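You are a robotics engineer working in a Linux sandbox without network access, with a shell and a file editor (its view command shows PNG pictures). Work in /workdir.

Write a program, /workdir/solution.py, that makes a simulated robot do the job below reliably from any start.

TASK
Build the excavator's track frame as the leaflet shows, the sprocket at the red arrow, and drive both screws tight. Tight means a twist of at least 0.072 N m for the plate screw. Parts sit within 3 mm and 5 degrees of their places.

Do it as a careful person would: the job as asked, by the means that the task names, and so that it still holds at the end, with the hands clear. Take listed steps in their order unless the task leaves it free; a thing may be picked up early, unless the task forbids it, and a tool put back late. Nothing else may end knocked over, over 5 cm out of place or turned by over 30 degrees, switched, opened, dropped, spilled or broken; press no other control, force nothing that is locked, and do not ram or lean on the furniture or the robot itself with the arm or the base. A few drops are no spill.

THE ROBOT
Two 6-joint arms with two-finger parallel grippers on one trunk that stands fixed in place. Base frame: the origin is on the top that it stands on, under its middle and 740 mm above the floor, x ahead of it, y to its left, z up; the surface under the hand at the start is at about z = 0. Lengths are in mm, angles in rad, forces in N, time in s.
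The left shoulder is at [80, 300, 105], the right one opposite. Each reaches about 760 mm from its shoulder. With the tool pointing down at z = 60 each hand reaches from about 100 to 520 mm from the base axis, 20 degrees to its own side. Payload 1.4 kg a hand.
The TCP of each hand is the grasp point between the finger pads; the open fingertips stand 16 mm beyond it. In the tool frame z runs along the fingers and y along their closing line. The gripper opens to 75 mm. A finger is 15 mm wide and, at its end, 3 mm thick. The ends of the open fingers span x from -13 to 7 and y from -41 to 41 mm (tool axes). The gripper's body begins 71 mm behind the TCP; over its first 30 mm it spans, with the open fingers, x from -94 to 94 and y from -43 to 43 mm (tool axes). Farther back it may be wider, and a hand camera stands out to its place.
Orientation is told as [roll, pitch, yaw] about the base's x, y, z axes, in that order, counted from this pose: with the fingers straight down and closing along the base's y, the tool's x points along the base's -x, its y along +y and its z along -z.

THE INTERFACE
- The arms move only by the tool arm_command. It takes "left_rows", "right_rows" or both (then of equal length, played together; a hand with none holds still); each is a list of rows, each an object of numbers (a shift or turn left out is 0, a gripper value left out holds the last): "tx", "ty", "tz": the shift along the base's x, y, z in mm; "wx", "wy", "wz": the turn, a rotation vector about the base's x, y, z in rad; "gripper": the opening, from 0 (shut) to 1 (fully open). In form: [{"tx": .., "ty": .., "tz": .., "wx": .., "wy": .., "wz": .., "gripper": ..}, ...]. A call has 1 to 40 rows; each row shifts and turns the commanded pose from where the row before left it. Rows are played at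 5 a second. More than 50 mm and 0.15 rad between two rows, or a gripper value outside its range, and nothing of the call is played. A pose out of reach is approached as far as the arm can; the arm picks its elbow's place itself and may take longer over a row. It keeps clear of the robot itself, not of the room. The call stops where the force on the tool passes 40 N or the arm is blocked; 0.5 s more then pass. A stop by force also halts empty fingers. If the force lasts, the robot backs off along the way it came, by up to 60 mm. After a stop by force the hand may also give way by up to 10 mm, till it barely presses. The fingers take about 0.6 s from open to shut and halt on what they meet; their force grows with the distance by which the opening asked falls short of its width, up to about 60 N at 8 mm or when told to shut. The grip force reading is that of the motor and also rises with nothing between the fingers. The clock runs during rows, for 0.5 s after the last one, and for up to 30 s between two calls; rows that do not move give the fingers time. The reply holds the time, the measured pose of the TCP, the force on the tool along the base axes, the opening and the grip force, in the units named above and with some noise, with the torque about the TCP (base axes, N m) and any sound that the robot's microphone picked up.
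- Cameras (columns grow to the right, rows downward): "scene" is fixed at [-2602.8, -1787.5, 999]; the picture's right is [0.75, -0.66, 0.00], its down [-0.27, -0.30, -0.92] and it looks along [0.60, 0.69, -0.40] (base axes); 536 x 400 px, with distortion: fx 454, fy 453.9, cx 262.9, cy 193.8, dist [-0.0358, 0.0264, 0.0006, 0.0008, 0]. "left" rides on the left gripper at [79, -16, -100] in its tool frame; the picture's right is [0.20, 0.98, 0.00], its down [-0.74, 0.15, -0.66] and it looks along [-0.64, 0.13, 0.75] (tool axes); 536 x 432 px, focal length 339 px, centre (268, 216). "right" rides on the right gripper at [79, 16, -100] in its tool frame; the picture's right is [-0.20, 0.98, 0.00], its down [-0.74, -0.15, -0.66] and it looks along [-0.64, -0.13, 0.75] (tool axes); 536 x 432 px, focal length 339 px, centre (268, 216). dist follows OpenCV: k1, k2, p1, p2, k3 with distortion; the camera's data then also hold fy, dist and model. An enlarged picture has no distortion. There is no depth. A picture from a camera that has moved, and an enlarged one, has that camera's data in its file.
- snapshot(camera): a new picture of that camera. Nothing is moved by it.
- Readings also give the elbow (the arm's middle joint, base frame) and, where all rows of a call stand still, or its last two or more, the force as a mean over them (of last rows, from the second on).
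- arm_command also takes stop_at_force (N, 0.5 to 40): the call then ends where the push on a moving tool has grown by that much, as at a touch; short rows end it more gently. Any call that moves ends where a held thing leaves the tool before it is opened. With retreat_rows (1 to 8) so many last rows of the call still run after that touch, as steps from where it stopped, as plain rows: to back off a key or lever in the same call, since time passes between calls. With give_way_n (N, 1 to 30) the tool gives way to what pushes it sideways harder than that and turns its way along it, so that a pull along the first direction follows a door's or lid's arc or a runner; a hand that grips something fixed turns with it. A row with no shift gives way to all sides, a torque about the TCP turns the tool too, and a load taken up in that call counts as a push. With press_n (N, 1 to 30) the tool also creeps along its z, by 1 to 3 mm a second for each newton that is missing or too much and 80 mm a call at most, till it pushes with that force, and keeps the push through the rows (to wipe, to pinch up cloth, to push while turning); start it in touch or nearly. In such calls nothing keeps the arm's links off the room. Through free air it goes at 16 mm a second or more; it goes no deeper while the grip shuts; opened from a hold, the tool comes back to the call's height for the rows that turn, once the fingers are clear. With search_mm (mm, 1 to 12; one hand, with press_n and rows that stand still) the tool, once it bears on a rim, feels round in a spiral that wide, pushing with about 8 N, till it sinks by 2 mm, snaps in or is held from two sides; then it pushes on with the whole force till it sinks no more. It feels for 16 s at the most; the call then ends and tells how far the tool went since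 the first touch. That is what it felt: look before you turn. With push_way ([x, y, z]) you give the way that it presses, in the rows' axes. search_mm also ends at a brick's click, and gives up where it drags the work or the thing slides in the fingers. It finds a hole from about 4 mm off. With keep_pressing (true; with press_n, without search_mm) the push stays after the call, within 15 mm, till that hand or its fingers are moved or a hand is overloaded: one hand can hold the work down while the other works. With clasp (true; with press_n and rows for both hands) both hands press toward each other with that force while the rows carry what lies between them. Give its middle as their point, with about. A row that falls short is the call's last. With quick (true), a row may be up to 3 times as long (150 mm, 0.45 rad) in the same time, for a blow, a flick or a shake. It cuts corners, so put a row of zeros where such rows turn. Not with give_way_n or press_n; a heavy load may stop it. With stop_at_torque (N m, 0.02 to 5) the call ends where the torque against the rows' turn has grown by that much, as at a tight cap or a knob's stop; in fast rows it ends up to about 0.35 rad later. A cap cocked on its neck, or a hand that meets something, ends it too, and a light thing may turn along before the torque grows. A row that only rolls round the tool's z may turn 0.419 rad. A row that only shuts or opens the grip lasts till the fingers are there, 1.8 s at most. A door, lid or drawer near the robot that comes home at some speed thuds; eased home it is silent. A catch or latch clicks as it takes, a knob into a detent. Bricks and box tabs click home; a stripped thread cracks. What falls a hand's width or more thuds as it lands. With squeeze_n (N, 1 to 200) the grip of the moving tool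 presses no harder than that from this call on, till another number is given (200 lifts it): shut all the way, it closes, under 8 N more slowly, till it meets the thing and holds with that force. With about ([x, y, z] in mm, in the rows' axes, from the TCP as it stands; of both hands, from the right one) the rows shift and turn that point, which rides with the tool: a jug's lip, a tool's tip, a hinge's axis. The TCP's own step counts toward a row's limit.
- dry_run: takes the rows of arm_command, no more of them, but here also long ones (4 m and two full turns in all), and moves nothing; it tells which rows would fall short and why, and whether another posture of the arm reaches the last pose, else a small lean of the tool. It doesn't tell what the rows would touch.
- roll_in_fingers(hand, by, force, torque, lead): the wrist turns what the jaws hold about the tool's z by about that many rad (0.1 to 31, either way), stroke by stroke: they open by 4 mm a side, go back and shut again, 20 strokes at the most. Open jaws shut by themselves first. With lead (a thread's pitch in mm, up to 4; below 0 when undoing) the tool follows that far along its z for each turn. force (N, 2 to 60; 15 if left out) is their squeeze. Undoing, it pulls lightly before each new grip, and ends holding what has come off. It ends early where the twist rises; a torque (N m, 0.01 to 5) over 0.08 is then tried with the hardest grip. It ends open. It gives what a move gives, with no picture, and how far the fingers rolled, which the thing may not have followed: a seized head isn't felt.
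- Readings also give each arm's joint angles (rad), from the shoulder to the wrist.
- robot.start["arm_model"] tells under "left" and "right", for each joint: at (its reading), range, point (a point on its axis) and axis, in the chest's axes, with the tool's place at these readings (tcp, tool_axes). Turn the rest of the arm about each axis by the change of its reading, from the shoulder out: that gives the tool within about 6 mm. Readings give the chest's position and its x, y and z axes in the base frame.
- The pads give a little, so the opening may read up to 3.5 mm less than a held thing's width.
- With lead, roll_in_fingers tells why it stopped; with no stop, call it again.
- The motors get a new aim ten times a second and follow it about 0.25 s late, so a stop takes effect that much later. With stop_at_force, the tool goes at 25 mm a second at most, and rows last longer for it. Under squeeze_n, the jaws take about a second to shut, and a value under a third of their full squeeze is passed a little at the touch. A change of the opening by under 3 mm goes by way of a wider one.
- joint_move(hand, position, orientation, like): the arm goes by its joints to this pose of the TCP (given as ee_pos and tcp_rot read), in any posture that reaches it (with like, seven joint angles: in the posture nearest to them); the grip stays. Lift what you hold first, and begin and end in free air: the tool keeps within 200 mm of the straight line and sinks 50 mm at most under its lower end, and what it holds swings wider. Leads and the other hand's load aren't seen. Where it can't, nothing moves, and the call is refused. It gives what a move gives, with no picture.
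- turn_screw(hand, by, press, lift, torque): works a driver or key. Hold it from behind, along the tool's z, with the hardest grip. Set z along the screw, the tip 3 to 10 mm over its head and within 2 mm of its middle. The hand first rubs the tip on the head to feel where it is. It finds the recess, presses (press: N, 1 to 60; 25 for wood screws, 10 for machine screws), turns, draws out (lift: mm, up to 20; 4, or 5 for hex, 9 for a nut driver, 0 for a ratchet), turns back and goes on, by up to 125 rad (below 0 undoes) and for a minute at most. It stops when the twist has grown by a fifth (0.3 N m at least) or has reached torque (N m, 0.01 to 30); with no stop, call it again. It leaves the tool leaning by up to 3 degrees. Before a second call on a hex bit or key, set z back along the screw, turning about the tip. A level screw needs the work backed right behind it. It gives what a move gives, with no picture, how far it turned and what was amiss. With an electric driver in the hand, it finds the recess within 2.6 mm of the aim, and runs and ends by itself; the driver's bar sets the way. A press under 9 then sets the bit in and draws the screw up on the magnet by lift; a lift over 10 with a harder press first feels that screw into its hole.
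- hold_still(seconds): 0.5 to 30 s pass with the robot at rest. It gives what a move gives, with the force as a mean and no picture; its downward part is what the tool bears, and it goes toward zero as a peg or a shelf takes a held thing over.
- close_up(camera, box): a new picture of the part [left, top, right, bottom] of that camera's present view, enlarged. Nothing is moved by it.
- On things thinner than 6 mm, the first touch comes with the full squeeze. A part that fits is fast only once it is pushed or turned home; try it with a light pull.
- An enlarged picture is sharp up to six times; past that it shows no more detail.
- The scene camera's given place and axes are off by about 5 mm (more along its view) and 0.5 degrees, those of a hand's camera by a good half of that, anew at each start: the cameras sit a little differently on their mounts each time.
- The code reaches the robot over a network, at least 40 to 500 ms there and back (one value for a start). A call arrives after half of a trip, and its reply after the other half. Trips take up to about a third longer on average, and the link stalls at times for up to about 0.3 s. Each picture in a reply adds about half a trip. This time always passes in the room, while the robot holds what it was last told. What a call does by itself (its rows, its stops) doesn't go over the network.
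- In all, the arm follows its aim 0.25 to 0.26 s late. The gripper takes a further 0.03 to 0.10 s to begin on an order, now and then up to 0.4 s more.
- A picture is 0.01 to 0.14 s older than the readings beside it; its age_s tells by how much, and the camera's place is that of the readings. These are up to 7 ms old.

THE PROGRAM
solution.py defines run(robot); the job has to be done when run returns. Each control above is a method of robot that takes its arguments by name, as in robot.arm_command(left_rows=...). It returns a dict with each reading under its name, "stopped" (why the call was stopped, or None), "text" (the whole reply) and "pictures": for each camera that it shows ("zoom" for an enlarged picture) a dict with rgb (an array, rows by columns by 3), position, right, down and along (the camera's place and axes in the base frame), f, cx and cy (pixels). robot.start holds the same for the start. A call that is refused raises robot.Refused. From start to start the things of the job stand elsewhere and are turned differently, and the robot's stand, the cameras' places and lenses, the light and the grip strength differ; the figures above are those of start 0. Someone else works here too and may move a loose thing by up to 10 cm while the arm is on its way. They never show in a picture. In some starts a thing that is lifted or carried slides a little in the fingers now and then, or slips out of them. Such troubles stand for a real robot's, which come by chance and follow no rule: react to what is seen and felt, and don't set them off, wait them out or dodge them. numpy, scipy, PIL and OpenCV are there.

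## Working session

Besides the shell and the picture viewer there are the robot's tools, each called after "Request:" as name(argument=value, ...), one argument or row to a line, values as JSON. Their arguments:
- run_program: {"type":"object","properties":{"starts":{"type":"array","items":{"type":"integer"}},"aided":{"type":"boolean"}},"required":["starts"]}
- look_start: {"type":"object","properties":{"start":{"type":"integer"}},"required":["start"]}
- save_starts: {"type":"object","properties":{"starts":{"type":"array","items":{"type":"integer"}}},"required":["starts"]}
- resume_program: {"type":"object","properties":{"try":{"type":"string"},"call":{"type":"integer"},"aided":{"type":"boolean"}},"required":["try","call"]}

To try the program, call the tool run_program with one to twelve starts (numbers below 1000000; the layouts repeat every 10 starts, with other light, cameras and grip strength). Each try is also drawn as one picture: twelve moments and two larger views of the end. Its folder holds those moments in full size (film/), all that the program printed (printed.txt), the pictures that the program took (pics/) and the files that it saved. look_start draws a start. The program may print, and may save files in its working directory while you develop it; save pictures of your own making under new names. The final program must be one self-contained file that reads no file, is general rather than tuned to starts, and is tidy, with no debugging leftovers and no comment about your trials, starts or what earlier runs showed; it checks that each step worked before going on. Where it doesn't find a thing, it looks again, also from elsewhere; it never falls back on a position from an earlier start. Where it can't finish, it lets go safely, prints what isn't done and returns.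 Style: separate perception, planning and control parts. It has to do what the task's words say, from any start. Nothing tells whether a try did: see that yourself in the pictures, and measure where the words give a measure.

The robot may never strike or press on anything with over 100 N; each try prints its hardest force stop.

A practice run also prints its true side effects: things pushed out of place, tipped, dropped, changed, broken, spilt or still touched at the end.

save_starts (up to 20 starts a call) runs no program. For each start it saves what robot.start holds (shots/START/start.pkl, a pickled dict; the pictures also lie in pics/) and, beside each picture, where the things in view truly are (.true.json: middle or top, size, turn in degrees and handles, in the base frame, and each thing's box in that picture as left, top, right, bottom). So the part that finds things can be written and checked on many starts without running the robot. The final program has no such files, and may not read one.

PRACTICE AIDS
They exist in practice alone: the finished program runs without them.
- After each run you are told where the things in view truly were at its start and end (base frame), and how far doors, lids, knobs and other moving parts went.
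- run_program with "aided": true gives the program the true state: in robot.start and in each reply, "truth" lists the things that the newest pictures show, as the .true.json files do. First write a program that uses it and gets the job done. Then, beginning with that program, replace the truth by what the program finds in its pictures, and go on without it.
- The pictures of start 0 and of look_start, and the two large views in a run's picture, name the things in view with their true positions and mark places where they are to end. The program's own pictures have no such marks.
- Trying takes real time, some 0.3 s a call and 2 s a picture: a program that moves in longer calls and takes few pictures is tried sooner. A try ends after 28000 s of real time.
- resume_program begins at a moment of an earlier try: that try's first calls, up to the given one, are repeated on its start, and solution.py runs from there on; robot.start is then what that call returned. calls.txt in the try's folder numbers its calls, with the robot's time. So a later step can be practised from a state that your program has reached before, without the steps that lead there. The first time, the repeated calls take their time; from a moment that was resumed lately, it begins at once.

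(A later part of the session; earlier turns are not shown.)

```bash
cd /workdir; cat src/g_hand.py src/h_bench.py
```

```text
from f_plan import *
# ======================================================================================================
# Control: one hand
# ======================================================================================================

ROW_KEYS = ("tx", "ty", "tz", "wx", "wy", "wz")
STILL = np.zeros(6)
SINK = np.array([0.0, 0.0, -1.0, 0.0, 0.0, 0.0])


class Setback(Exception):
    """A step did not work out."""


def as_rows(steps):
    return [dict(zip(ROW_KEYS, map(float, step))) for step in steps]


def steps_between(poses):
    return [difference(b, a) for a, b in zip(poses, poses[1:])]


def thinned(items, count):
    """At most so many of the items, evenly spread and ending with the last."""
    return items[::-1][::(len(items) - 1) // count + 1][::-1]


class Hand:
    """Moves one arm in the room's true coordinates, and takes its pictures.

    load is the thing between its fingers, with its pose in the tool's frame.
    """

    def __init__(self, robot, side):
        self.robot, self.side = robot, side
        self.arm = ArmModel(robot.start, side, self.leeway)
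        self.focal = robot.start["pictures"][side]["f"]
        self.load = None
        self.take(robot.start)
        self.arm.mount = camera_mount(View(robot.start["pictures"][side], self.arm, self.q, self.opening))

    def take(self, reply):
        self.q = read_joints(reply, self.side)
        self.read = read_tool(reply, self.side)
        self.opening = reply[self.side + "_opening"]
        self.push = reply[self.side + "_contact_force"][2]
        self.twist = reply[self.side + "_torque"][2]

    @property
    def tool(self):
        return self.arm.real(self.arm.posture(self.q), self.read)

    @property
    def point(self):
        """The point of the tool that is steered: the foot of its load, else its fingertips."""
        return self.load.pose[:3, 3] if self.load else FINGERTIP

    @property
    def carried(self):
        """The load's pose in the room."""
        return self.tool @ self.load.pose

    @property
    def holds(self):
        """Whether the fingers are as far apart as their load asks."""
        if not self.load:
            return False
        shape = self.load.shape
        return abs(self.opening - PLATE_WIDTH) < 5 if shape is PLATE else 2 < self.opening < 2 * shape.radius + 3

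    def play(self, steps, opening=None, **options):
        """Plays rows of shifts and turns; returns whether the stop on torque that was asked for came."""
        rows = as_rows(steps)
        if opening is not None:
            rows[0]["gripper"] = float(np.clip(opening / FULL_OPENING, 0, 1))
        for first in range(0, len(rows), 40):
            reply = self.robot.arm_command(**{self.side + "_rows": rows[first:first + 40]}, **options)
            self.take(reply)
            if reply["stopped"] and "stop_at_torque" in options and "torque" in reply["stopped"]:
                return True
            if reply["stopped"]:
                raise Setback(f"the {self.side} arm stopped: {reply['stopped']}")
        return False

    def readings_along(self, way):
        """The tool's readings, a row apart, on the way through these joint readings with all joints moving evenly."""
        readings = [self.read]
        for start, goal in zip([self.q] + way, way):
            steps = np.array(steps_between([self.arm.forward(q)[0] for q in np.linspace(start, goal, 9)]))
            longest = np.maximum(np.linalg.norm(steps[:, :3], axis=1) / 40, np.linalg.norm(steps[:, 3:], axis=1) / 0.12)
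            readings += [self.arm.forward(q)[0] for q in np.linspace(start, goal, int(8 * longest.max()) + 2)[1:]]
        return readings

    def short_of(self, readings):
        """For each of these readings of the tool, whether the robot would fall short of it when it takes them in turn."""
        try:
            reply = self.robot.dry_run(**{self.side + "_rows": as_rows(steps_between([self.read] + readings))})
        except self.robot.Refused:
            return np.ones(len(readings), bool)
        listed = re.search(r"fall short: row ([\d, ]+)", reply["text"])
        return np.isin(1 + np.arange(len(readings)), [int(row) for row in re.findall(r"\d+", listed[1] if listed else "")])

    def would_pass(self, way):
        """Whether the robot, which keeps its arms off its own body, would go through these joint readings."""
        return not self.short_of(thinned(self.readings_along(way)[1:], 40)).any()

    def leeway(self, high, low):
        """The most of LEEWAYS by which the robot lets the tool stray between these joint readings; 0 if it won't go there."""
        lead_in = self.readings_along([np.r_[q[0], TUCKED[1:5], q[5]] for q in (self.q, high)] + [high])
        top, bottom = self.arm.forward(high)[0], shifted(self.arm.forward(low)[0], -2 * UP)
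        line = [top, nudged(top, difference(bottom, top) / 2), bottom]
        rings = [[shifted(middle, radius * heading(angle)) for middle in middles for angle in np.radians([0, 90, 180, 270])]
                 for radius, middles in zip(LEEWAYS[1:], (line[::-1], line))]
        short = self.short_of(thinned(lead_in[1:], 13) + line + rings[0] + rings[1])[-27:]
        return max((room for room, count in zip(LEEWAYS, (3, 15, 27)) if not short[:count].any()), default=0.0)

    def swing(self, way, opening=None):
        self.play(steps_between(self.readings_along(way)) + [STILL] * 2, opening)
        if np.abs(self.q - way[-1]).max() > 0.15:
            raise Setback(f"the {self.side} arm fell short of its goal")

    def reading_for(self, tool, near=None):
        q = self.arm.solve(tool, self.q if near is None else near, margin=-0.1)
        return self.arm.reading(self.arm.posture(self.q if q is None else q), tool)

    def line(self, tool, stride=20.0):
        """Goes to a pose in a straight line, by stride mm a row."""
        whole = difference(self.reading_for(tool), self.read)
        count = int(max(norm(whole[:3]) / stride, norm(whole[3:]) / min(0.12, 0.01 * stride))) + 1
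        self.play([whole / count] * count)

    def rise(self, level=TRAVEL_LEVEL, stride=10.0):
        """Lifts the fingertips straight up to that level."""
        if apply(self.tool, FINGERTIP)[2] < level - 3:
            self.line(raised_to(self.tool, level), stride)

    def twirl(self, point, first, last, step=0.14, opening=None, **options):
        """Turns the upright hand, with its fingertips at that point, from one yaw to another."""
        readings, q = [], self.q
        for yaw in np.linspace(first, last, int(abs(last - first) / step) + 2):
            tool = tips_at(point, hand_rotation(yaw))
            solved = self.arm.solve(tool, q, margin=-0.1)
            q = q if solved is None else solved
            readings.append(self.arm.reading(self.arm.posture(q), tool))
        return self.play(steps_between(readings), opening, **options)

    def miss(self, tool):
        """How far the steered point is from where that pose has it."""
        return apply(tool, self.point) - apply(self.tool, self.point)

    def settle(self, tool, within=0.4, tries=8):
        """Works against friction and sag until the steered point is where that pose has it."""
        target = self.reading_for(tool)
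        for _ in range(tries):
            step, off = difference(target, self.read), norm(self.miss(tool))
            if off < within and norm(step[3:]) < 0.008 * max(1.0, within):
                break
            self.play([step * (0.8 if off > 2 else 0.6)])

    def go(self, tool, stride, within):
        self.line(tool, stride)
        self.settle(tool, within)

    def lower(self, tool, stride=3.0, lean=6.0, within=2.0):
        """Sinks straight down to a pose in short steps, steering by the readings and pausing where it has strayed.

        It gives up once lean mm of commanded way have brought it no deeper, and takes that push back.
        Returns the height that is left.
        """
        target, pushed, pauses = self.reading_for(tool), 0.0, 12
        while (left := -self.miss(tool)[2]) > 0.4:
            if pushed > lean:
                self.play([-0.7 * pushed * SINK])
                break
            pausing = pauses > 0 and norm(self.miss(tool)[:2]) > within
            step = 0.7 * difference(target, self.read)
            step[:2] = np.clip(step[:2], -1.5, 1.5)
            step[2] = 0.0 if pausing else -min(max(0.8 * left, 0.8), stride)
            self.play([step])
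            pushed, pauses = max(0.0, pushed - step[2] - 1.3 * (left + self.miss(tool)[2])), pauses - pausing
        return left

    def touch_down(self, way):
        """Sinks by a millimetre at a time, for at most that way, until the hand bears lightly on something."""
        pushed = 0.0
        for _ in range(way):
            before = self.read[2, 3]
            self.play([SINK])
            pushed = max(0.0, pushed + 1 - 1.3 * (before - self.read[2, 3]))
            if pushed > 3.5 or pushed > 1.5 and self.push > 6:
                return True
        return False

    def grip(self, squeeze):
        self.play([STILL], 0, squeeze_n=squeeze)

    def open(self, opening):
        self.load = None
        self.play([STILL], opening)

    def rest(self):
        self.take(self.robot.hold_still(seconds=0.5))

    def enlarged(self, low, high):
        return self.robot.close_up(camera=self.side, box=[float(n) for n in (*low, *high)])["pictures"]["zoom"]

    def view_of(self, picture):
        view = View(picture, self.arm, self.q, self.opening)
        self.read = view.reading
        return view

    def look(self, point=None, width=None):
        """A picture; given a point of the room, one that shows about width mm around it."""
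        local = None if point is None else apply(inverse(self.tool @ self.arm.camera_on_tool), point)
        zoom = 1 if point is None else min(6.0, PICTURE_SIZE[1] * local[2] / self.focal / width)
        if zoom < 1.05:
            return self.view_of(self.robot.snapshot(camera=self.side)["pictures"][self.side])
        half = PICTURE_SIZE / zoom / 2
        middle = np.clip(local[:2] / local[2] * self.focal + PICTURE_SIZE / 2, half, PICTURE_SIZE - half)
        return self.view_of(self.enlarged(middle - half, middle + half))

    def look_sharply(self):
        """The camera's whole view in twice the detail."""
        half = PICTURE_SIZE / 2
        tiles = [[self.enlarged(half * (x, y), half * (x + 1, y + 1)) for x in (0, 1)] for y in (0, 1)]
        return self.view_of(dict(tiles[0][0], rgb=np.vstack([np.hstack([tile["rgb"] for tile in row]) for row in tiles])))
from g_hand import *
# ======================================================================================================
# Control: getting about over the bench and keeping track of what stands on it
# ======================================================================================================


class Bench:
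    """What is known of the things on the table."""

    def __init__(self):
        self.frame = self.plate = self.rest = None
        self.loose, self.filled, self.screwed, self.plate_on = [], [], {}, False
        self.map, self.accounted, self.mistaken = TableMap(), [], []
        self.clutter = np.zeros((0, 4))

    @property
    def sheets(self):
        return [sheet for sheet in (self.frame, self.plate) if sheet]

    def lacking(self, held):
        """The shapes of which too few are known, with these in the hands."""
        needed = [seat.shape for seat in SEATS if seat not in self.filled] + [SCREW] * (len(POSTS) - len(self.screwed))
        known = [thing.shape for thing in self.loose + held]
        return [shape for shape in PARTS if known.count(shape) < needed.count(shape)]

    def fill(self, seat):
        self.filled.append(seat)
        self.frame.shape = Frame(self.filled)

    def empty(self, seat):
        self.filled.remove(seat)
        self.frame.shape = Frame(self.filled)

    def remap(self):
        self.accounted += [thing.hull for thing in self.loose + self.sheets]
        self.clutter = self.map.clutter(self.accounted)

    def columns(self, without=None, plate=True):
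        """All that stands on the table as upright columns, except for the one at the given point."""
        columns = [(*thing.middle[:2], np.linalg.norm((thing.hull - thing.middle)[:, :2], axis=1).max(), thing.hull[:, 2].max())
                   for thing in self.loose]
        if self.frame:
            columns += [(*apply(self.frame.pose, (pin.x, pin.y, 0))[:2], pin.radius, pin.top + 1) for pin in self.frame.shape.solids]
            columns += [(*apply(self.frame.pose, (*post, 0))[:2], SCREW.radius, 42) for post in self.screwed]
            columns += [(x, y, 4, SHEET) for x, y, _ in apply(self.frame.pose, sheet_rim(10) * (0.97, 0.86, 1))]
        if self.plate and plate:
            columns += [(x, y, 10, z + PLATE_THICKNESS) for x, y, z in apply(self.plate.pose, sheet_rim(12) * (0.93, 0.64, 1))]
        if self.rest is not None:
            columns += [(*apply(self.rest, (x, 0, 0))[:2], 21, REST_LEVEL) for x in range(-45, 46, 15)]
        columns = np.reshape(columns, (-1, 4))
        if without is not None:
            columns = columns[np.linalg.norm(columns[:, :2] - without[:2], axis=1) > 3]
        return np.vstack([columns, self.clutter, MAST])

    def free_spots(self, radius):
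        """Points of the bare table that have this much room around them."""
        roomy = morph(self.map.bare, cv2.MORPH_ERODE, 2 * radius / MAP_CELL)
        points, columns = MAP[::6, ::6][roomy[::6, ::6]], self.columns()
        gaps = np.hypot(points[:, :1] - columns[:, 0], points[:, 1:2] - columns[:, 1]) - columns[:, 2]
        return points[gaps.min(1) > radius]


class Scout:
    """Takes the arms from place to place, calibrates them and finds things."""

    def __init__(self, robot):
        self.hands = [Hand(robot, "right"), Hand(robot, "left")]
        self.bench = Bench()
        self.colours = {}

    @property
    def ready(self):
        """The hands that have been calibrated."""
        return [hand for hand in self.hands if hand in self.colours]

    def columns(self, hand, without=None, plate=True):
        """What is in this hand's way while the other one is parked."""
        other = self.hands[hand is self.hands[0]].arm
        balls = arm_balls(other, PARKED, 0)[-len(BODY_BALLS) - len(LINK_BALLS):]
        bases = [(*each.arm.base[:2], 45, 130) for each in self.hands]
        return np.vstack([self.bench.columns(without, plate), bases, balls[:, [0, 1, 3, 2]] + np.outer(balls[:, 3], (0, 0, 0, 1))])

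    def unfold(self):
        for hand in self.hands:
            hand.swing([np.r_[hand.q[0], FOLDED[1:]], PARKED], 0)

    def park(self, but=None):
        for hand in self.hands:
            if hand is not but and np.abs(hand.q - PARKED).max() > 0.1:
                self.swing(hand, PARKED)

    def travel(self, hand, q, opening=None):
        self.park(but=hand)
        self.swing(hand, q, opening)

    def swing(self, hand, q, opening=None):
        if q is None:
            raise Setback(f"the {hand.side} arm doesn't reach there")
        load = load_balls(hand.load.shape, hand.load.pose) if hand.load else ()
        opening = None if hand.load else opening
        ways = plan_ways(hand.arm, hand.q, q, max(hand.opening, opening or 0), self.columns(hand), load)
        way = next(filter(hand.would_pass, ways), None)
        if way is None:
            raise Setback(f"the {hand.side} arm has no free way")
        hand.swing(way, opening)

    def look_from(self, hand, q, point=None, width=None):
        self.travel(hand, q, 0)
        hand.rest()
        return hand.look(point, width)

    def overlook(self, hand, q, sharply=False):
        """A picture from high above, and the hulls of the robot in it."""
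        self.travel(hand, q, 0)
        hand.rest()
        return hand.look_sharply() if sharply else hand.look(), robot_hulls([(each.arm, each.q) for each in self.hands])

    def prepare(self, hand):
        """Shows a hand the table and calibrates its arm by the arms' feet, the frame and the side plate."""
        bench, sightings, unmeasured = self.bench, [], []
        pictures = [self.overlook(hand, q) for q in NEAR_OVERLOOKS]
        colour = TableColour([view for view, _ in pictures])
        for view, _ in pictures:
            sightings += self.landmarks(view, colour, unmeasured)
        for q in FAR_OVERLOOKS:
            if not (bench.frame and (bench.plate or bench.rest is not None)):
                pictures.append(self.overlook(hand, q))
                sightings += self.landmarks(pictures[-1][0], colour, unmeasured)
        learn(hand.arm, sightings, unmeasured)
        for view, hulls in pictures:
            view.update()
            bench.map.add(Overview(view, colour, hulls))
        bench.remap()
        for sheet, count in zip(bench.sheets[bench.plate_on:], (8, 5) if unmeasured else (5, 5)):
            points = [apply(sheet.pose, (x, 0, 5)) for x in (0, -50, 50, 20, -20)]
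            views = plan_views(hand.arm, points, self.columns(hand), 35)
            for q, point in most_telling(hand.arm, views, working_postures(hand.arm), count):
                with suppress(Setback):
                    view = self.look_from(hand, q, point, 240)
                    fit = fit_sheet_freely(view, sheet.shape, sheet.pose)
                    if fit.share > 0.7:
                        sightings.append(Sighting(view, sheet, fit))
            learn(hand.arm, sightings, unmeasured)
        bench.remap()
        self.colours[hand] = colour

    def landmarks(self, view, colour, unmeasured):
        """The sightings in a picture from above; sheets that are found for the first time join the unmeasured."""
        bench, sightings = self.bench, []
        for shape, fit in find_sheets(view, colour) if not bench.filled else []:
            name, level = ("frame", 0.0) if shape is FRAME else ("plate", REST_LEVEL)
            if getattr(bench, name) is None:
                setattr(bench, name, Thing(shape, levelled(fit.pose, level)))
                unmeasured.append(getattr(bench, name))
            if norm(difference(fit.pose, getattr(bench, name).pose) * (1, 1, 0, 0, 0, 300)) < 90:
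                sightings.append(Sighting(view, getattr(bench, name), fit))
        for thing in [Thing(ARM_FOOT, pose(hand.arm.base)) for hand in self.hands] + bench.sheets[-1:] * bool(bench.filled):
            if len(view.outline(thing.shape, thing.pose)[0]) > 30:
                fit = fit_sheet_freely(view, thing.shape, thing.pose)
                if fit.share > 0.85 and fit.count > 30:
                    sightings.append(Sighting(view, thing, fit))
        return sightings

    def scan(self, hand, q):
        """Brings what is known of the loose parts up to date with what is seen from there."""
        bench = self.bench
        view, hulls = self.overlook(hand, q, sharply=True)
        overview = Overview(view, self.colours[hand], hulls)
        bench.map.add(overview)
        scale = view.eye[2] / view.f
        sheets = [sheet.hull for sheet in bench.sheets]
        odd, clear = overview.odd_pixels(sheets), overview.open_to_view() & ~covered(view, sheets, 3 / scale)
        for thing in list(bench.loose):
            there = covered(view, [thing.hull])
            if there.any() and clear[there].all() and view.in_picture(view.pixels(thing.hull)).all() and not odd[there].any():
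                bench.loose.remove(thing)
        odd &= ~covered(view, [thing.hull for thing in bench.loose] + bench.mistaken, 6 / scale)
        while spot := thickest_spot(view, odd):
            pixel, patch = spot
            odd_point = view.on_level(pixel, 10)
            thing = None
            if min(each.arm.radius(odd_point) for each in self.hands) < 680:
                close = hand.look(odd_point, 100)
                thing = identify(close, overview.colour, close.pixels(odd_point), 8 + 0.6 * scale * patch.sum() ** 0.5)
            if thing and all(norm((thing.middle - other.middle)[:2]) > 8 for other in bench.loose):
                bench.loose.append(thing)
                explained = covered(view, [thing.hull], 6 / scale)
                patch = explained if (explained & patch).any() else patch
            odd &= ~patch

    def take_stock(self, near=None):
        """Looks over the table until all parts that are still needed are known, beginning near that point."""
        def distance(hand, q):
            return 0 if near is None else norm((hand.arm.real_at(q)[:3, 3] - near)[:2])

        for hand in sorted(self.hands, key=lambda hand: near is not None and (hand not in self.ready, hand.arm.radius(near))):
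            for overlooks in (NEAR_OVERLOOKS[::-1], FAR_OVERLOOKS[::-1]):
                for q in sorted(overlooks, key=lambda q: distance(hand, q)):
                    if self.bench.lacking([each.load for each in self.hands if each.load]):
                        if hand not in self.ready:
                            self.prepare(hand)
                        self.scan(hand, q)
        self.bench.remap()

    def looks_at(self, hand, point, distance):
        """Pictures of that point from about that far, each from another side."""
        views = plan_views(hand.arm, [point], self.columns(hand), 25, (distance, 0.75 * distance))
        for q, _ in views[:3] + views[3::7]:
            with suppress(Setback):
                if keeps_clear(hand.arm, [q]):
                    yield self.look_from(hand, q)

    def find_again(self, hand, sheet):
        """Measures where the frame or the plate lies after it may have been moved."""
        level = sheet.pose[2, 3]
        for view in itertools.islice(self.looks_at(hand, sheet.pose[:3, 3], 320), 4):
            guess = search(view, sheet.shape, levelled(sheet.pose, level), 115, np.radians(np.arange(-40, 41, 2.5)), level=True)[0]
            fits = [fit_sheet_freely(view, sheet.shape, guess)]
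            fits += [fit for shape, fit in find_sheets(view, self.colours[hand]) if shape.name == sheet.shape.name]
            fit = max(fits, key=lambda fit: fit.share * fit.count)
            if fit.share > 0.65 and fit.count > 60:
                sheet.pose = fit.pose if sheet.shape is PLATE else levelled(fit.pose, 0.0)
                return
        raise Setback(f"the {sheet.shape.name} isn't to be seen")
```

```bash
cd /workdir; cat src/i_job.py
```

```text
from h_bench import *
# ======================================================================================================
# Control: picking parts up and getting them to where they belong
# ======================================================================================================


def poised(load, tool, foot, axis=UP):
    """The pose close to that of the tool in which the load stands along the axis with its foot at that point."""
    return upright(tool @ load.pose, foot, axis) @ inverse(load.pose)


class Handler(Scout):
    """Picks loose parts up, sets them down and hands them on from arm to arm."""

    def __init__(self, robot):
        super().__init__(robot)
        self.hand, self.grasp, self.last_place = self.hands[0], None, None

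    def approach(self, hand, grasp):
        self.hand, self.grasp = hand, grasp
        self.travel(hand, grasp.postures[0], grasp.opening)

    def pick(self, hand, thing, grasp):
        shape, tool = thing.shape, grasp.tool
        aside = pose((0, -apply(inverse(tool), thing.middle)[1], 0))
        self.last_place = thing.middle
        self.approach(hand, grasp)
        self.bench.loose.remove(thing)
        for height, reach, within in ((45, 20, 3.0), (6, 4, 0.5)):
            hand.go(raised_to(tool, thing.hull[:, 2].max() + height), 12, within)
            view = hand.look(thing.middle, 2 * (max(shape.radius, 12 * thing.lies) + reach) + 25)
            fit = fit_lying([view], shape, thing.pose, reach, np.radians(np.arange(-24, 25, 6)) if thing.lies else shape.turns)
            if not fit.good:
                raise Setback(f"the {shape.name} isn't where it was seen")
            swing = turn(UP * (top_heading(fit.pose) - top_heading(thing.pose)) * thing.lies)
            thing.pose = fit.pose if thing.lies else upright(fit.pose, fit.pose[:3, 3])
            tool = grip_pose(thing, swing @ tool[:3, :3]) @ aside
        if hand.lower(tool) > 3:
            raise Setback(f"something is in the way at the {shape.name}")
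        held = inverse(hand.tool) @ thing.pose
        held[1, 3] = 0
        hand.grip(30)
        hand.load = Thing(shape, held)
        if not hand.holds:
            raise Setback(f"the fingers missed the {shape.name}")
        hand.rise()

    def measure_load(self, hand, others=(), keep_depth=False):
        """Measures how the part sits between the fingers; returns the picture."""
        shape = hand.load.shape
        view = hand.look(apply(hand.carried, UP * shape.height / 3), 2 * shape.radius + 34)
        fit = fit_held(view, shape, hand.carried, others)
        if not fit.good:
            raise Setback(f"the {shape.name} isn't seen between the fingers")
        seen = at_distance(fit.pose, view.eye, norm(hand.carried[:3, 3] - view.eye)) if keep_depth else fit.pose
        hand.load.pose = inverse(view.tool) @ seen
        return view

    def set_down(self, hand, grasp):
        """Sets the load on the table at that grasp; it then has to be found anew."""
        def aim(height):
            return shifted(grasp.tool, (height - apply(grasp.tool @ load.pose, load.shape.hull)[:, 2].min()) * UP)

        load = hand.load
        self.approach(hand, grasp)
        hand.go(aim(8), 10, 1.0)
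        hand.lower(aim(-0.5), lean=3.0)
        self.last_place = hand.carried[:3, 3]
        hand.open(pick_opening(load.shape))
        hand.rise(stride=6)

    def spots(self, near):
        """Free places on the table where a part can be left for either arm, the handiest first."""
        spots = self.bench.free_spots(38)
        reach = [np.abs(np.linalg.norm(spots - hand.arm.base, axis=1) - 330) for hand in self.ready]
        return spots[np.argsort(np.max(reach, axis=0) + 0.1 * np.linalg.norm(spots - near, axis=1))][:90:3]

    def put_aside(self, hand):
        """Stands the load on a free place."""
        for spot in self.spots(hand.carried[:3, 3]):
            if put := plan_put(hand.arm, hand.load, spot, self.columns(hand), hand.load.shape.safe_lean):
                return self.set_down(hand, put)
        raise Setback(f"there is no place to leave the {hand.load.shape.name}")

    def transfer(self, hand, thing, foot, lean=0.0):
        return plan_transfer(hand.arm, thing, foot, self.columns(hand, thing.middle), self.columns(hand, foot), lean)

    def direct_route(self, things, foot):
        """The hand, part and transfer that best bring one of these parts straight to that point, or None."""
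        for hand in self.ready:
            if any(hand.arm.radius(thing.middle) < 640 for thing in things):
                self.park(but=hand)
                routes = [(hand, thing, transfer) for thing in things if (transfer := self.transfer(hand, thing, foot))]
                if routes:
                    return max(routes, key=lambda route: route[2].merit)
        return None

    def relay_route(self, things, foot):
        """The hand, part and transfer that bring one of these parts to where it can be taken on from, or None."""
        self.park()
        movers = [(hand, thing) for thing in things for hand in self.ready
                  if any(plan_pick(hand.arm, thing, tilt, self.columns(hand, thing.middle)) for tilt in TILTS + TILTS_AT_FALLEN)]
        spots = [spot for spot in self.spots(foot) if movers]
        handy = (spot for spot in spots
                 if any(self.transfer(hand, Thing(things[0].shape, pose(spot)), foot) for hand in self.ready))
        for spot, (hand, thing) in itertools.product(itertools.islice(handy, 5), movers):
            if transfer := self.transfer(hand, thing, spot, thing.shape.safe_lean * thing.lies):
                return hand, thing, transfer
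        for spot, (hand, thing) in itertools.product(spots[:8], movers):
            if thing.lies and (transfer := plan_turning(hand.arm, thing, spot, self.columns(hand, thing.middle))):
                return hand, thing, transfer
        return None

    def fetch(self, shape, foot):
        """Gets a part of that shape into a hand, over that point; returns the hand and the grasp that sets it there."""
        bench = self.bench
        for _ in range(6):
            if load := self.hand.load:
                put = load.shape is shape and plan_put(self.hand.arm, load, foot, self.columns(self.hand, foot))
                if put:
                    self.approach(self.hand, put)
                    return self.hand, put
                self.put_aside(self.hand)
            self.take_stock(self.last_place)
            things = [thing for thing in bench.loose if thing.shape is shape]
            if not things:
                bench.mistaken.clear()
                raise Setback(f"no {shape.name} is to be seen")
            if route := self.direct_route(things, foot):
                self.pick(*route[:2], route[2].pick)
            elif route := self.relay_route(things, foot):
                self.pick(*route[:2], route[2].pick)
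                self.set_down(route[0], route[2].put)
            elif len(self.ready) < len(self.hands):
                self.prepare(self.hands[1])
            else:
                bench.mistaken += [thing.hull for thing in things]
                bench.loose = [thing for thing in bench.loose if thing not in things]
        raise Setback(f"no {shape.name} can be brought to its place")


# ======================================================================================================
# The job
# ======================================================================================================

ATTEMPTS = 6


class Builder(Handler):
    """Takes the leaflet's steps in their order."""

    def steps(self):
        """Each step as its name and the function that takes it."""
        yield "finding the frame and the parts", self.survey
        for number, seat in enumerate(SEATS, 1):
            yield f"fitting part {number} ({seat.shape.name})", partial(self.mount, seat)
        yield "laying the side plate on", self.lay_plate
        for number, post in enumerate(POSTS, 1):
            yield f"setting screw {number}", partial(self.set_screw, post)
        for number, post in enumerate(POSTS, 1):
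            yield f"driving screw {number}", partial(self.drive_screw, post)
        yield "trying screw 1 once more", partial(self.drive_screw, POSTS[0])

    def build(self):
        """Takes all steps; returns the names of those that aren't done."""
        steps = list(self.steps())
        while steps and self.persist(*steps[0]):
            steps.pop(0)
        self.withdraw()
        return [name for name, _ in steps]

    def persist(self, name, step):
        for attempt in range(ATTEMPTS):
            try:
                if attempt:
                    self.recover()
                step()
                self.grasp = None
                return True
            except Setback as setback:
                print(f"Setback in {name}: {setback}")
        return False

    def free_hands(self):
        """Opens fingers that are down and hold nothing, and lifts both hands."""
        for hand in self.hands:
            hand.rest()
            if not hand.holds and apply(hand.tool, FINGERTIP)[2] < TRAVEL_LEVEL - 10:
                hand.open(min(hand.opening + 6, FULL_OPENING))
            hand.load = hand.load if hand.holds else None
            hand.rise(stride=5)

    def recover(self):
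        """Gets clear after a setback, and looks where the frame and the plate are now."""
        bench = self.bench
        if self.grasp:
            self.hand.arm.failed.append(self.grasp.postures[-1])
        self.grasp = None
        if self.hand.load:
            self.last_place = self.hand.carried[:3, 3]
            if self.hand.load.shape is PLATE:
                bench.plate = Thing(PLATE, levelled(self.hand.carried, REST_LEVEL))
        self.free_hands()
        if self.hand.load and self.hand.load.shape is PLATE:
            bench.plate = None
        if self.hand in self.ready:
            for sheet in bench.sheets[bench.plate_on:]:
                self.find_again(self.hand, sheet)

    def withdraw(self):
        """Leaves what a hand still holds on the table, and parks both arms."""
        with suppress(Setback):
            self.free_hands()
            if self.hand.load and self.hand.load.shape is PLATE:
                self.lay_plate_down(self.hand, self.bench.rest)
            elif self.hand.load:
                self.put_aside(self.hand)
        with suppress(Setback):
            self.park()

    def survey(self):
        if not self.ready:
            self.unfold()
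        for hand in self.hands:
            if len(self.bench.sheets) < 2 or not self.ready:
                self.prepare(hand)
        if len(self.bench.sheets) < 2:
            raise Setback("the frame or the side plate isn't to be seen")
        self.take_stock()

    def measure(self, hand, sheet, close=None):
        """Measures the frame or the plate under the hand, in a wide picture and a close one from the same place."""
        others = [(hand.load.shape, hand.carried)] if hand.load else []
        views = [hand.look()] + [close] * bool(close)
        fit = fit_lying(views, sheet.shape, sheet.pose, 10, np.radians(np.arange(-4.5, 5, 1.5)), others)
        if not fit.good:
            raise Setback(f"the {sheet.shape.name} isn't where it was")
        sheet.pose = fit.pose
        if self.bench.plate_on:
            self.bench.frame.pose = levelled(fit.pose, 0.0)

    def mount(self, seat):
        """Slides a part down its pin."""
        def aim(level):
            return poised(hand.load, put.tool, apply(frame.pose, (*seat.at, level)), frame.pose[:3, 2])

        bench, frame, shape = self.bench, self.bench.frame, seat.shape
        if seat in bench.filled:
            return self.check_seat(self.hand, seat)
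        frame.pose = levelled(frame.pose, 0.0)
        hand, put = self.fetch(shape, apply(frame.pose, (*seat.at, seat.level)))
        hand.go(aim(seat.pin_top + 14), 8, 1.5)
        self.measure(hand, frame, self.measure_load(hand))
        hand.go(aim(seat.pin_top + 3), 8, 0.6)
        for _ in range(5):
            hand.go(aim(seat.entry + 3), 4, 0.5)
            self.measure(hand, frame, self.measure_load(hand))
            hand.settle(aim(seat.entry + 2))
            if hand.lower(aim(seat.entry - 5), 1.5, within=0.7) < 1:
                break
        else:
            raise Setback(f"the {shape.name} doesn't go over its pin")
        hand.lower(aim(seat.level + 0.5), 5.0)
        hand.open(release_opening(shape))
        bench.fill(seat)
        hand.rise(55, 8)
        self.check_seat(hand, seat)

    def check_seat(self, hand, seat):
        """Looks whether a part is down on its seat; one that isn't counts as loose again."""
        bench, place = self.bench, self.bench.frame.pose @ seat.pose
        others = [(other.shape, bench.frame.pose @ other.pose) for other in bench.filled if other.at != seat.at]
        view = hand.look(apply(place, UP * 14), 2 * seat.shape.radius + 50)
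        fit = fit_on_pin(view, seat.shape, place, (0, 4, 8, 13, 18, 23), others)
        hand.rise()
        if fit.good and fit.pose[2, 3] - place[2, 3] < 2.5:
            return
        bench.empty(seat)
        self.last_place = place[:3, 3]
        if fit.good:
            bench.loose.append(Thing(seat.shape, fit.pose))
        raise Setback(f"the {seat.shape.name} isn't down on its seat")

    def lift_plate(self):
        bench, plate = self.bench, self.bench.plate
        seat = levelled(bench.frame.pose, POST_TOP)
        for hand in self.hands:
            if hand not in self.ready:
                self.prepare(hand)
            self.park(but=hand)
            hold = plan_plate_hold(hand.arm, plate.pose, seat, self.columns(hand, plate=False))
            if hold is not None:
                break
        else:
            raise Setback("no arm can both lift the side plate and lay it on")
        self.hand = hand
        self.travel(hand, above(hand.arm, plate.pose @ hold), PLATE_OPENING)
        for height in (28, 10):
            hand.go(shifted(plate.pose @ hold, (height + 2) * UP), 10, 0.6)
            self.measure(hand, plate)
        if hand.lower(plate.pose @ hold) > 2.5:
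            raise Setback("something is in the way at the side plate")
        held = inverse(hand.tool) @ plate.pose
        hand.grip(60)
        hand.load = Thing(PLATE, held)
        if not hand.holds:
            raise Setback("the fingers missed the side plate")
        bench.plate, bench.rest = None, plate.pose if bench.rest is None else bench.rest
        hand.rise(stride=6)

    def lay_plate_down(self, hand, place):
        tool = place @ inverse(hand.load.pose)
        self.travel(hand, above(hand.arm, tool))
        hand.go(shifted(tool, 10 * UP), 8, 1.0)
        hand.lower(tool)
        hand.open(PLATE_OPENING)
        self.bench.plate = Thing(PLATE, place)
        hand.rise()

    def lay_plate(self):
        """Lays the side plate over all pins, arrow over arrow."""
        def aim(level, aside=0.0):
            return frame.pose @ pose((0, aside, level)) @ inverse(hand.load.pose)

        def roomy(aside):
            grasp = judge_grasp(hand.arm, aim(48, aside), PLATE_WIDTH, columns, 50)
            return (grasp and keeps_clear(hand.arm, grasp.postures)
                    and clearance(arm_balls(hand.arm, grasp.postures[1], PLATE_WIDTH, load_balls(PLATE, hand.load.pose)), columns) > 6)

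        bench, frame = self.bench, self.bench.frame
        if not self.hand.load:
            self.lift_plate()
        hand, columns = self.hand, self.columns(self.hand)
        frame.pose = levelled(frame.pose, 0.0)
        sides = [next(filter(roomy, (75 * side, 60 * side, 45 * side)), None) for side in (-1, 1)]
        sides = list(filter(None, sides)) or [0.0]
        self.travel(hand, above(hand.arm, aim(48, sides[0])))
        for _ in range(3):
            hand.rise(48)
            seen = []
            for aside in sides:
                hand.line(aim(48, aside), 15)
                hand.rest()
                self.measure_plate_in_hand(hand)
                self.measure(hand, frame)
                seen.append(frame.pose)
            frame.pose = nudged(seen[0], difference(seen[-1], seen[0]) / 2)
            hand.line(aim(44), 10)
            for _ in range(3):
                hand.go(aim(AXLE_TOP + 3), 4, 0.4)
                if hand.lower(aim(POST_TOP), 1.5, within=0.7) < 2:
                    return self.release_plate(hand)
        raise Setback("the side plate doesn't go over the pins")

    def measure_plate_in_hand(self, hand):
        view = hand.look()
        guess = search(view, PLATE, hand.carried, 12, np.radians(np.arange(-4, 5)))[0]
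        fit = refine([view], PLATE, guess, [3] * 3 + [0.04] * 3)
        if not fit.good:
            raise Setback("the side plate isn't seen between the fingers")
        hand.load.pose = inverse(view.tool) @ fit.pose

    def release_plate(self, hand):
        bench = self.bench
        bench.plate = Thing(PLATE, hand.carried)
        hand.open(PLATE_OPENING)
        hand.rise(stride=8)
        self.measure(hand, bench.plate)
        off = difference(bench.plate.pose, bench.frame.pose @ pose(POST_TOP * UP))
        if off[2] > 3.5 or norm(off[:2]) > 3:
            raise Setback("the side plate isn't down on the posts")
        bench.plate_on = True

    def set_screw(self, post):
        """Sets a screw through the plate into its post."""
        def aim(height, aside=0.0):
            return poised(hand.load, put.tool, apply(plate.pose, (post[0], post[1] + aside, PLATE_THICKNESS + height)))

        def height_of(point):
            return apply(inverse(plate.pose), point)[2] - PLATE_THICKNESS

        bench, plate = self.bench, self.bench.plate
        hand, put = self.fetch(SCREW, apply(plate.pose, (*post, -2)))
        hand.go(aim(8, -6), 8, 1.0)
        self.measure(hand, plate, self.measure_load(hand))
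        hand.line(aim(3, -6), 8)
        if not hand.touch_down(12):
            raise Setback("the screw doesn't meet the plate")
        view = self.measure_load(hand)
        self.measure(hand, plate, view)
        foot = hand.carried[:3, 3]
        distance = norm(foot - view.eye) * height_of(view.eye) / (height_of(view.eye) - height_of(foot))
        hand.load.pose = inverse(hand.tool) @ at_distance(hand.carried, view.eye, distance)
        for _ in range(10):
            hand.play([-2.5 * SINK])
            hand.line(aim(2.5), 3)
            self.measure(hand, plate, self.measure_load(hand, keep_depth=True))
            hand.settle(aim(1.5), 0.5)
            hand.play([SINK * (height_of(hand.carried[:3, 3]) + 2.5) / 4] * 4)
            hand.play([SINK])
            if height_of(hand.carried[:3, 3]) < -1.5:
                hand.lower(aim(SCREW_TRAVEL - SCREW_LENGTH), 2.0, 3.0)
                self.measure_load(hand, [(PLATE, plate.pose)], keep_depth=True)
                if height_of(hand.carried[:3, 3]) < -3:
                    break
                hand.play([-2.5 * SINK] * 2)
        else:
            raise Setback("the screw doesn't go into its hole")
        hand.open(SCREW_OPENING)
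        hand.line(shifted(hand.tool, 6 * UP), 3)
        gap = self.gap_under_head(hand, post, (SCREW_TRAVEL, 7, 9))
        hand.rise()
        if gap is None:
            self.last_place = apply(plate.pose, (*post, 0))
            raise Setback("the screw doesn't stand in its hole")
        bench.screwed[post] = gap

    def gap_under_head(self, hand, post, guesses):
        """Measures the plate and how high a screw's head stands over it; None where the screw isn't seen."""
        plate = self.bench.plate
        close = hand.look(apply(plate.pose, (*post, PLATE_THICKNESS + guesses[0])), 40)
        self.measure(hand, plate, close)
        home = plate.pose @ pose((*post, PLATE_THICKNESS - SCREW_LENGTH))
        fit = fit_on_pin(close, SCREW, home, guesses, [(PLATE, plate.pose)])
        return float(fit.pose[2, 3] - home[2, 3]) if fit.good else None

    def drive_screw(self, post):
        """Turns a screw in with the fingertips, stroke by stroke, until twice in a row its twist stops the hand."""
        def over_post(height):
            return apply(plate.pose, (*post, PLATE_THICKNESS + height))

        def grip_height():
            return max(bench.screwed[post] - 0.5, 1.0)

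        bench, plate = self.bench, self.bench.plate
        for hand in self.ready:
            self.park(but=hand)
            first, last = plan_stroke(hand.arm, over_post(1), self.columns(hand, over_post(1)))
            if first - last > 0.5:
                break
        else:
            raise Setback("no hand has room to turn the screw")
        self.hand, rotation, stops = hand, hand_rotation(first), 0
        self.travel(hand, above(hand.arm, tips_at(over_post(0), rotation)), SCREW_OPENING)
        hand.go(tips_at(over_post(14), rotation), 10, 1.5)
        self.measure(hand, plate)
        for _ in range(int(60 / (first - last)) + 6):
            hand.go(tips_at(over_post(grip_height() + 1), rotation), 3, 1.5)
            gap = self.gap_under_head(hand, post, [bench.screwed[post]])
            bench.screwed[post] = bench.screwed[post] if gap is None else gap
            if stops >= 2 and bench.screwed[post] < 1:
                return hand.rise()
            hand.settle(tips_at(over_post(grip_height()), rotation), 0.7)
            hand.grip(20)
            if hand.opening < 5:
                raise Setback("the fingers missed the screw's head")
            stopped = hand.twirl(over_post(grip_height()), first, last, 0.05 if stops else 0.14, stop_at_torque=0.1)
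            stops = stops + 1 if stopped else 0
            reached = first - 1.6 + wrap(hand_yaw(hand.tool) - first + 1.6)
            bench.screwed[post] = max(0.0, bench.screwed[post] - SCREW_PITCH * (first - reached) / (2 * np.pi))
            hand.open(SCREW_OPENING)
            hand.play([-1.5 * SINK])
            hand.twirl(over_post(grip_height() + 1.5), reached, first)
        raise Setback("the screw doesn't get tight")


def run(robot):
    undone = Builder(robot).build()
    print("Not done: " + "; ".join(undone) + "." if undone else "The track frame is built and both screws are tight.")
```

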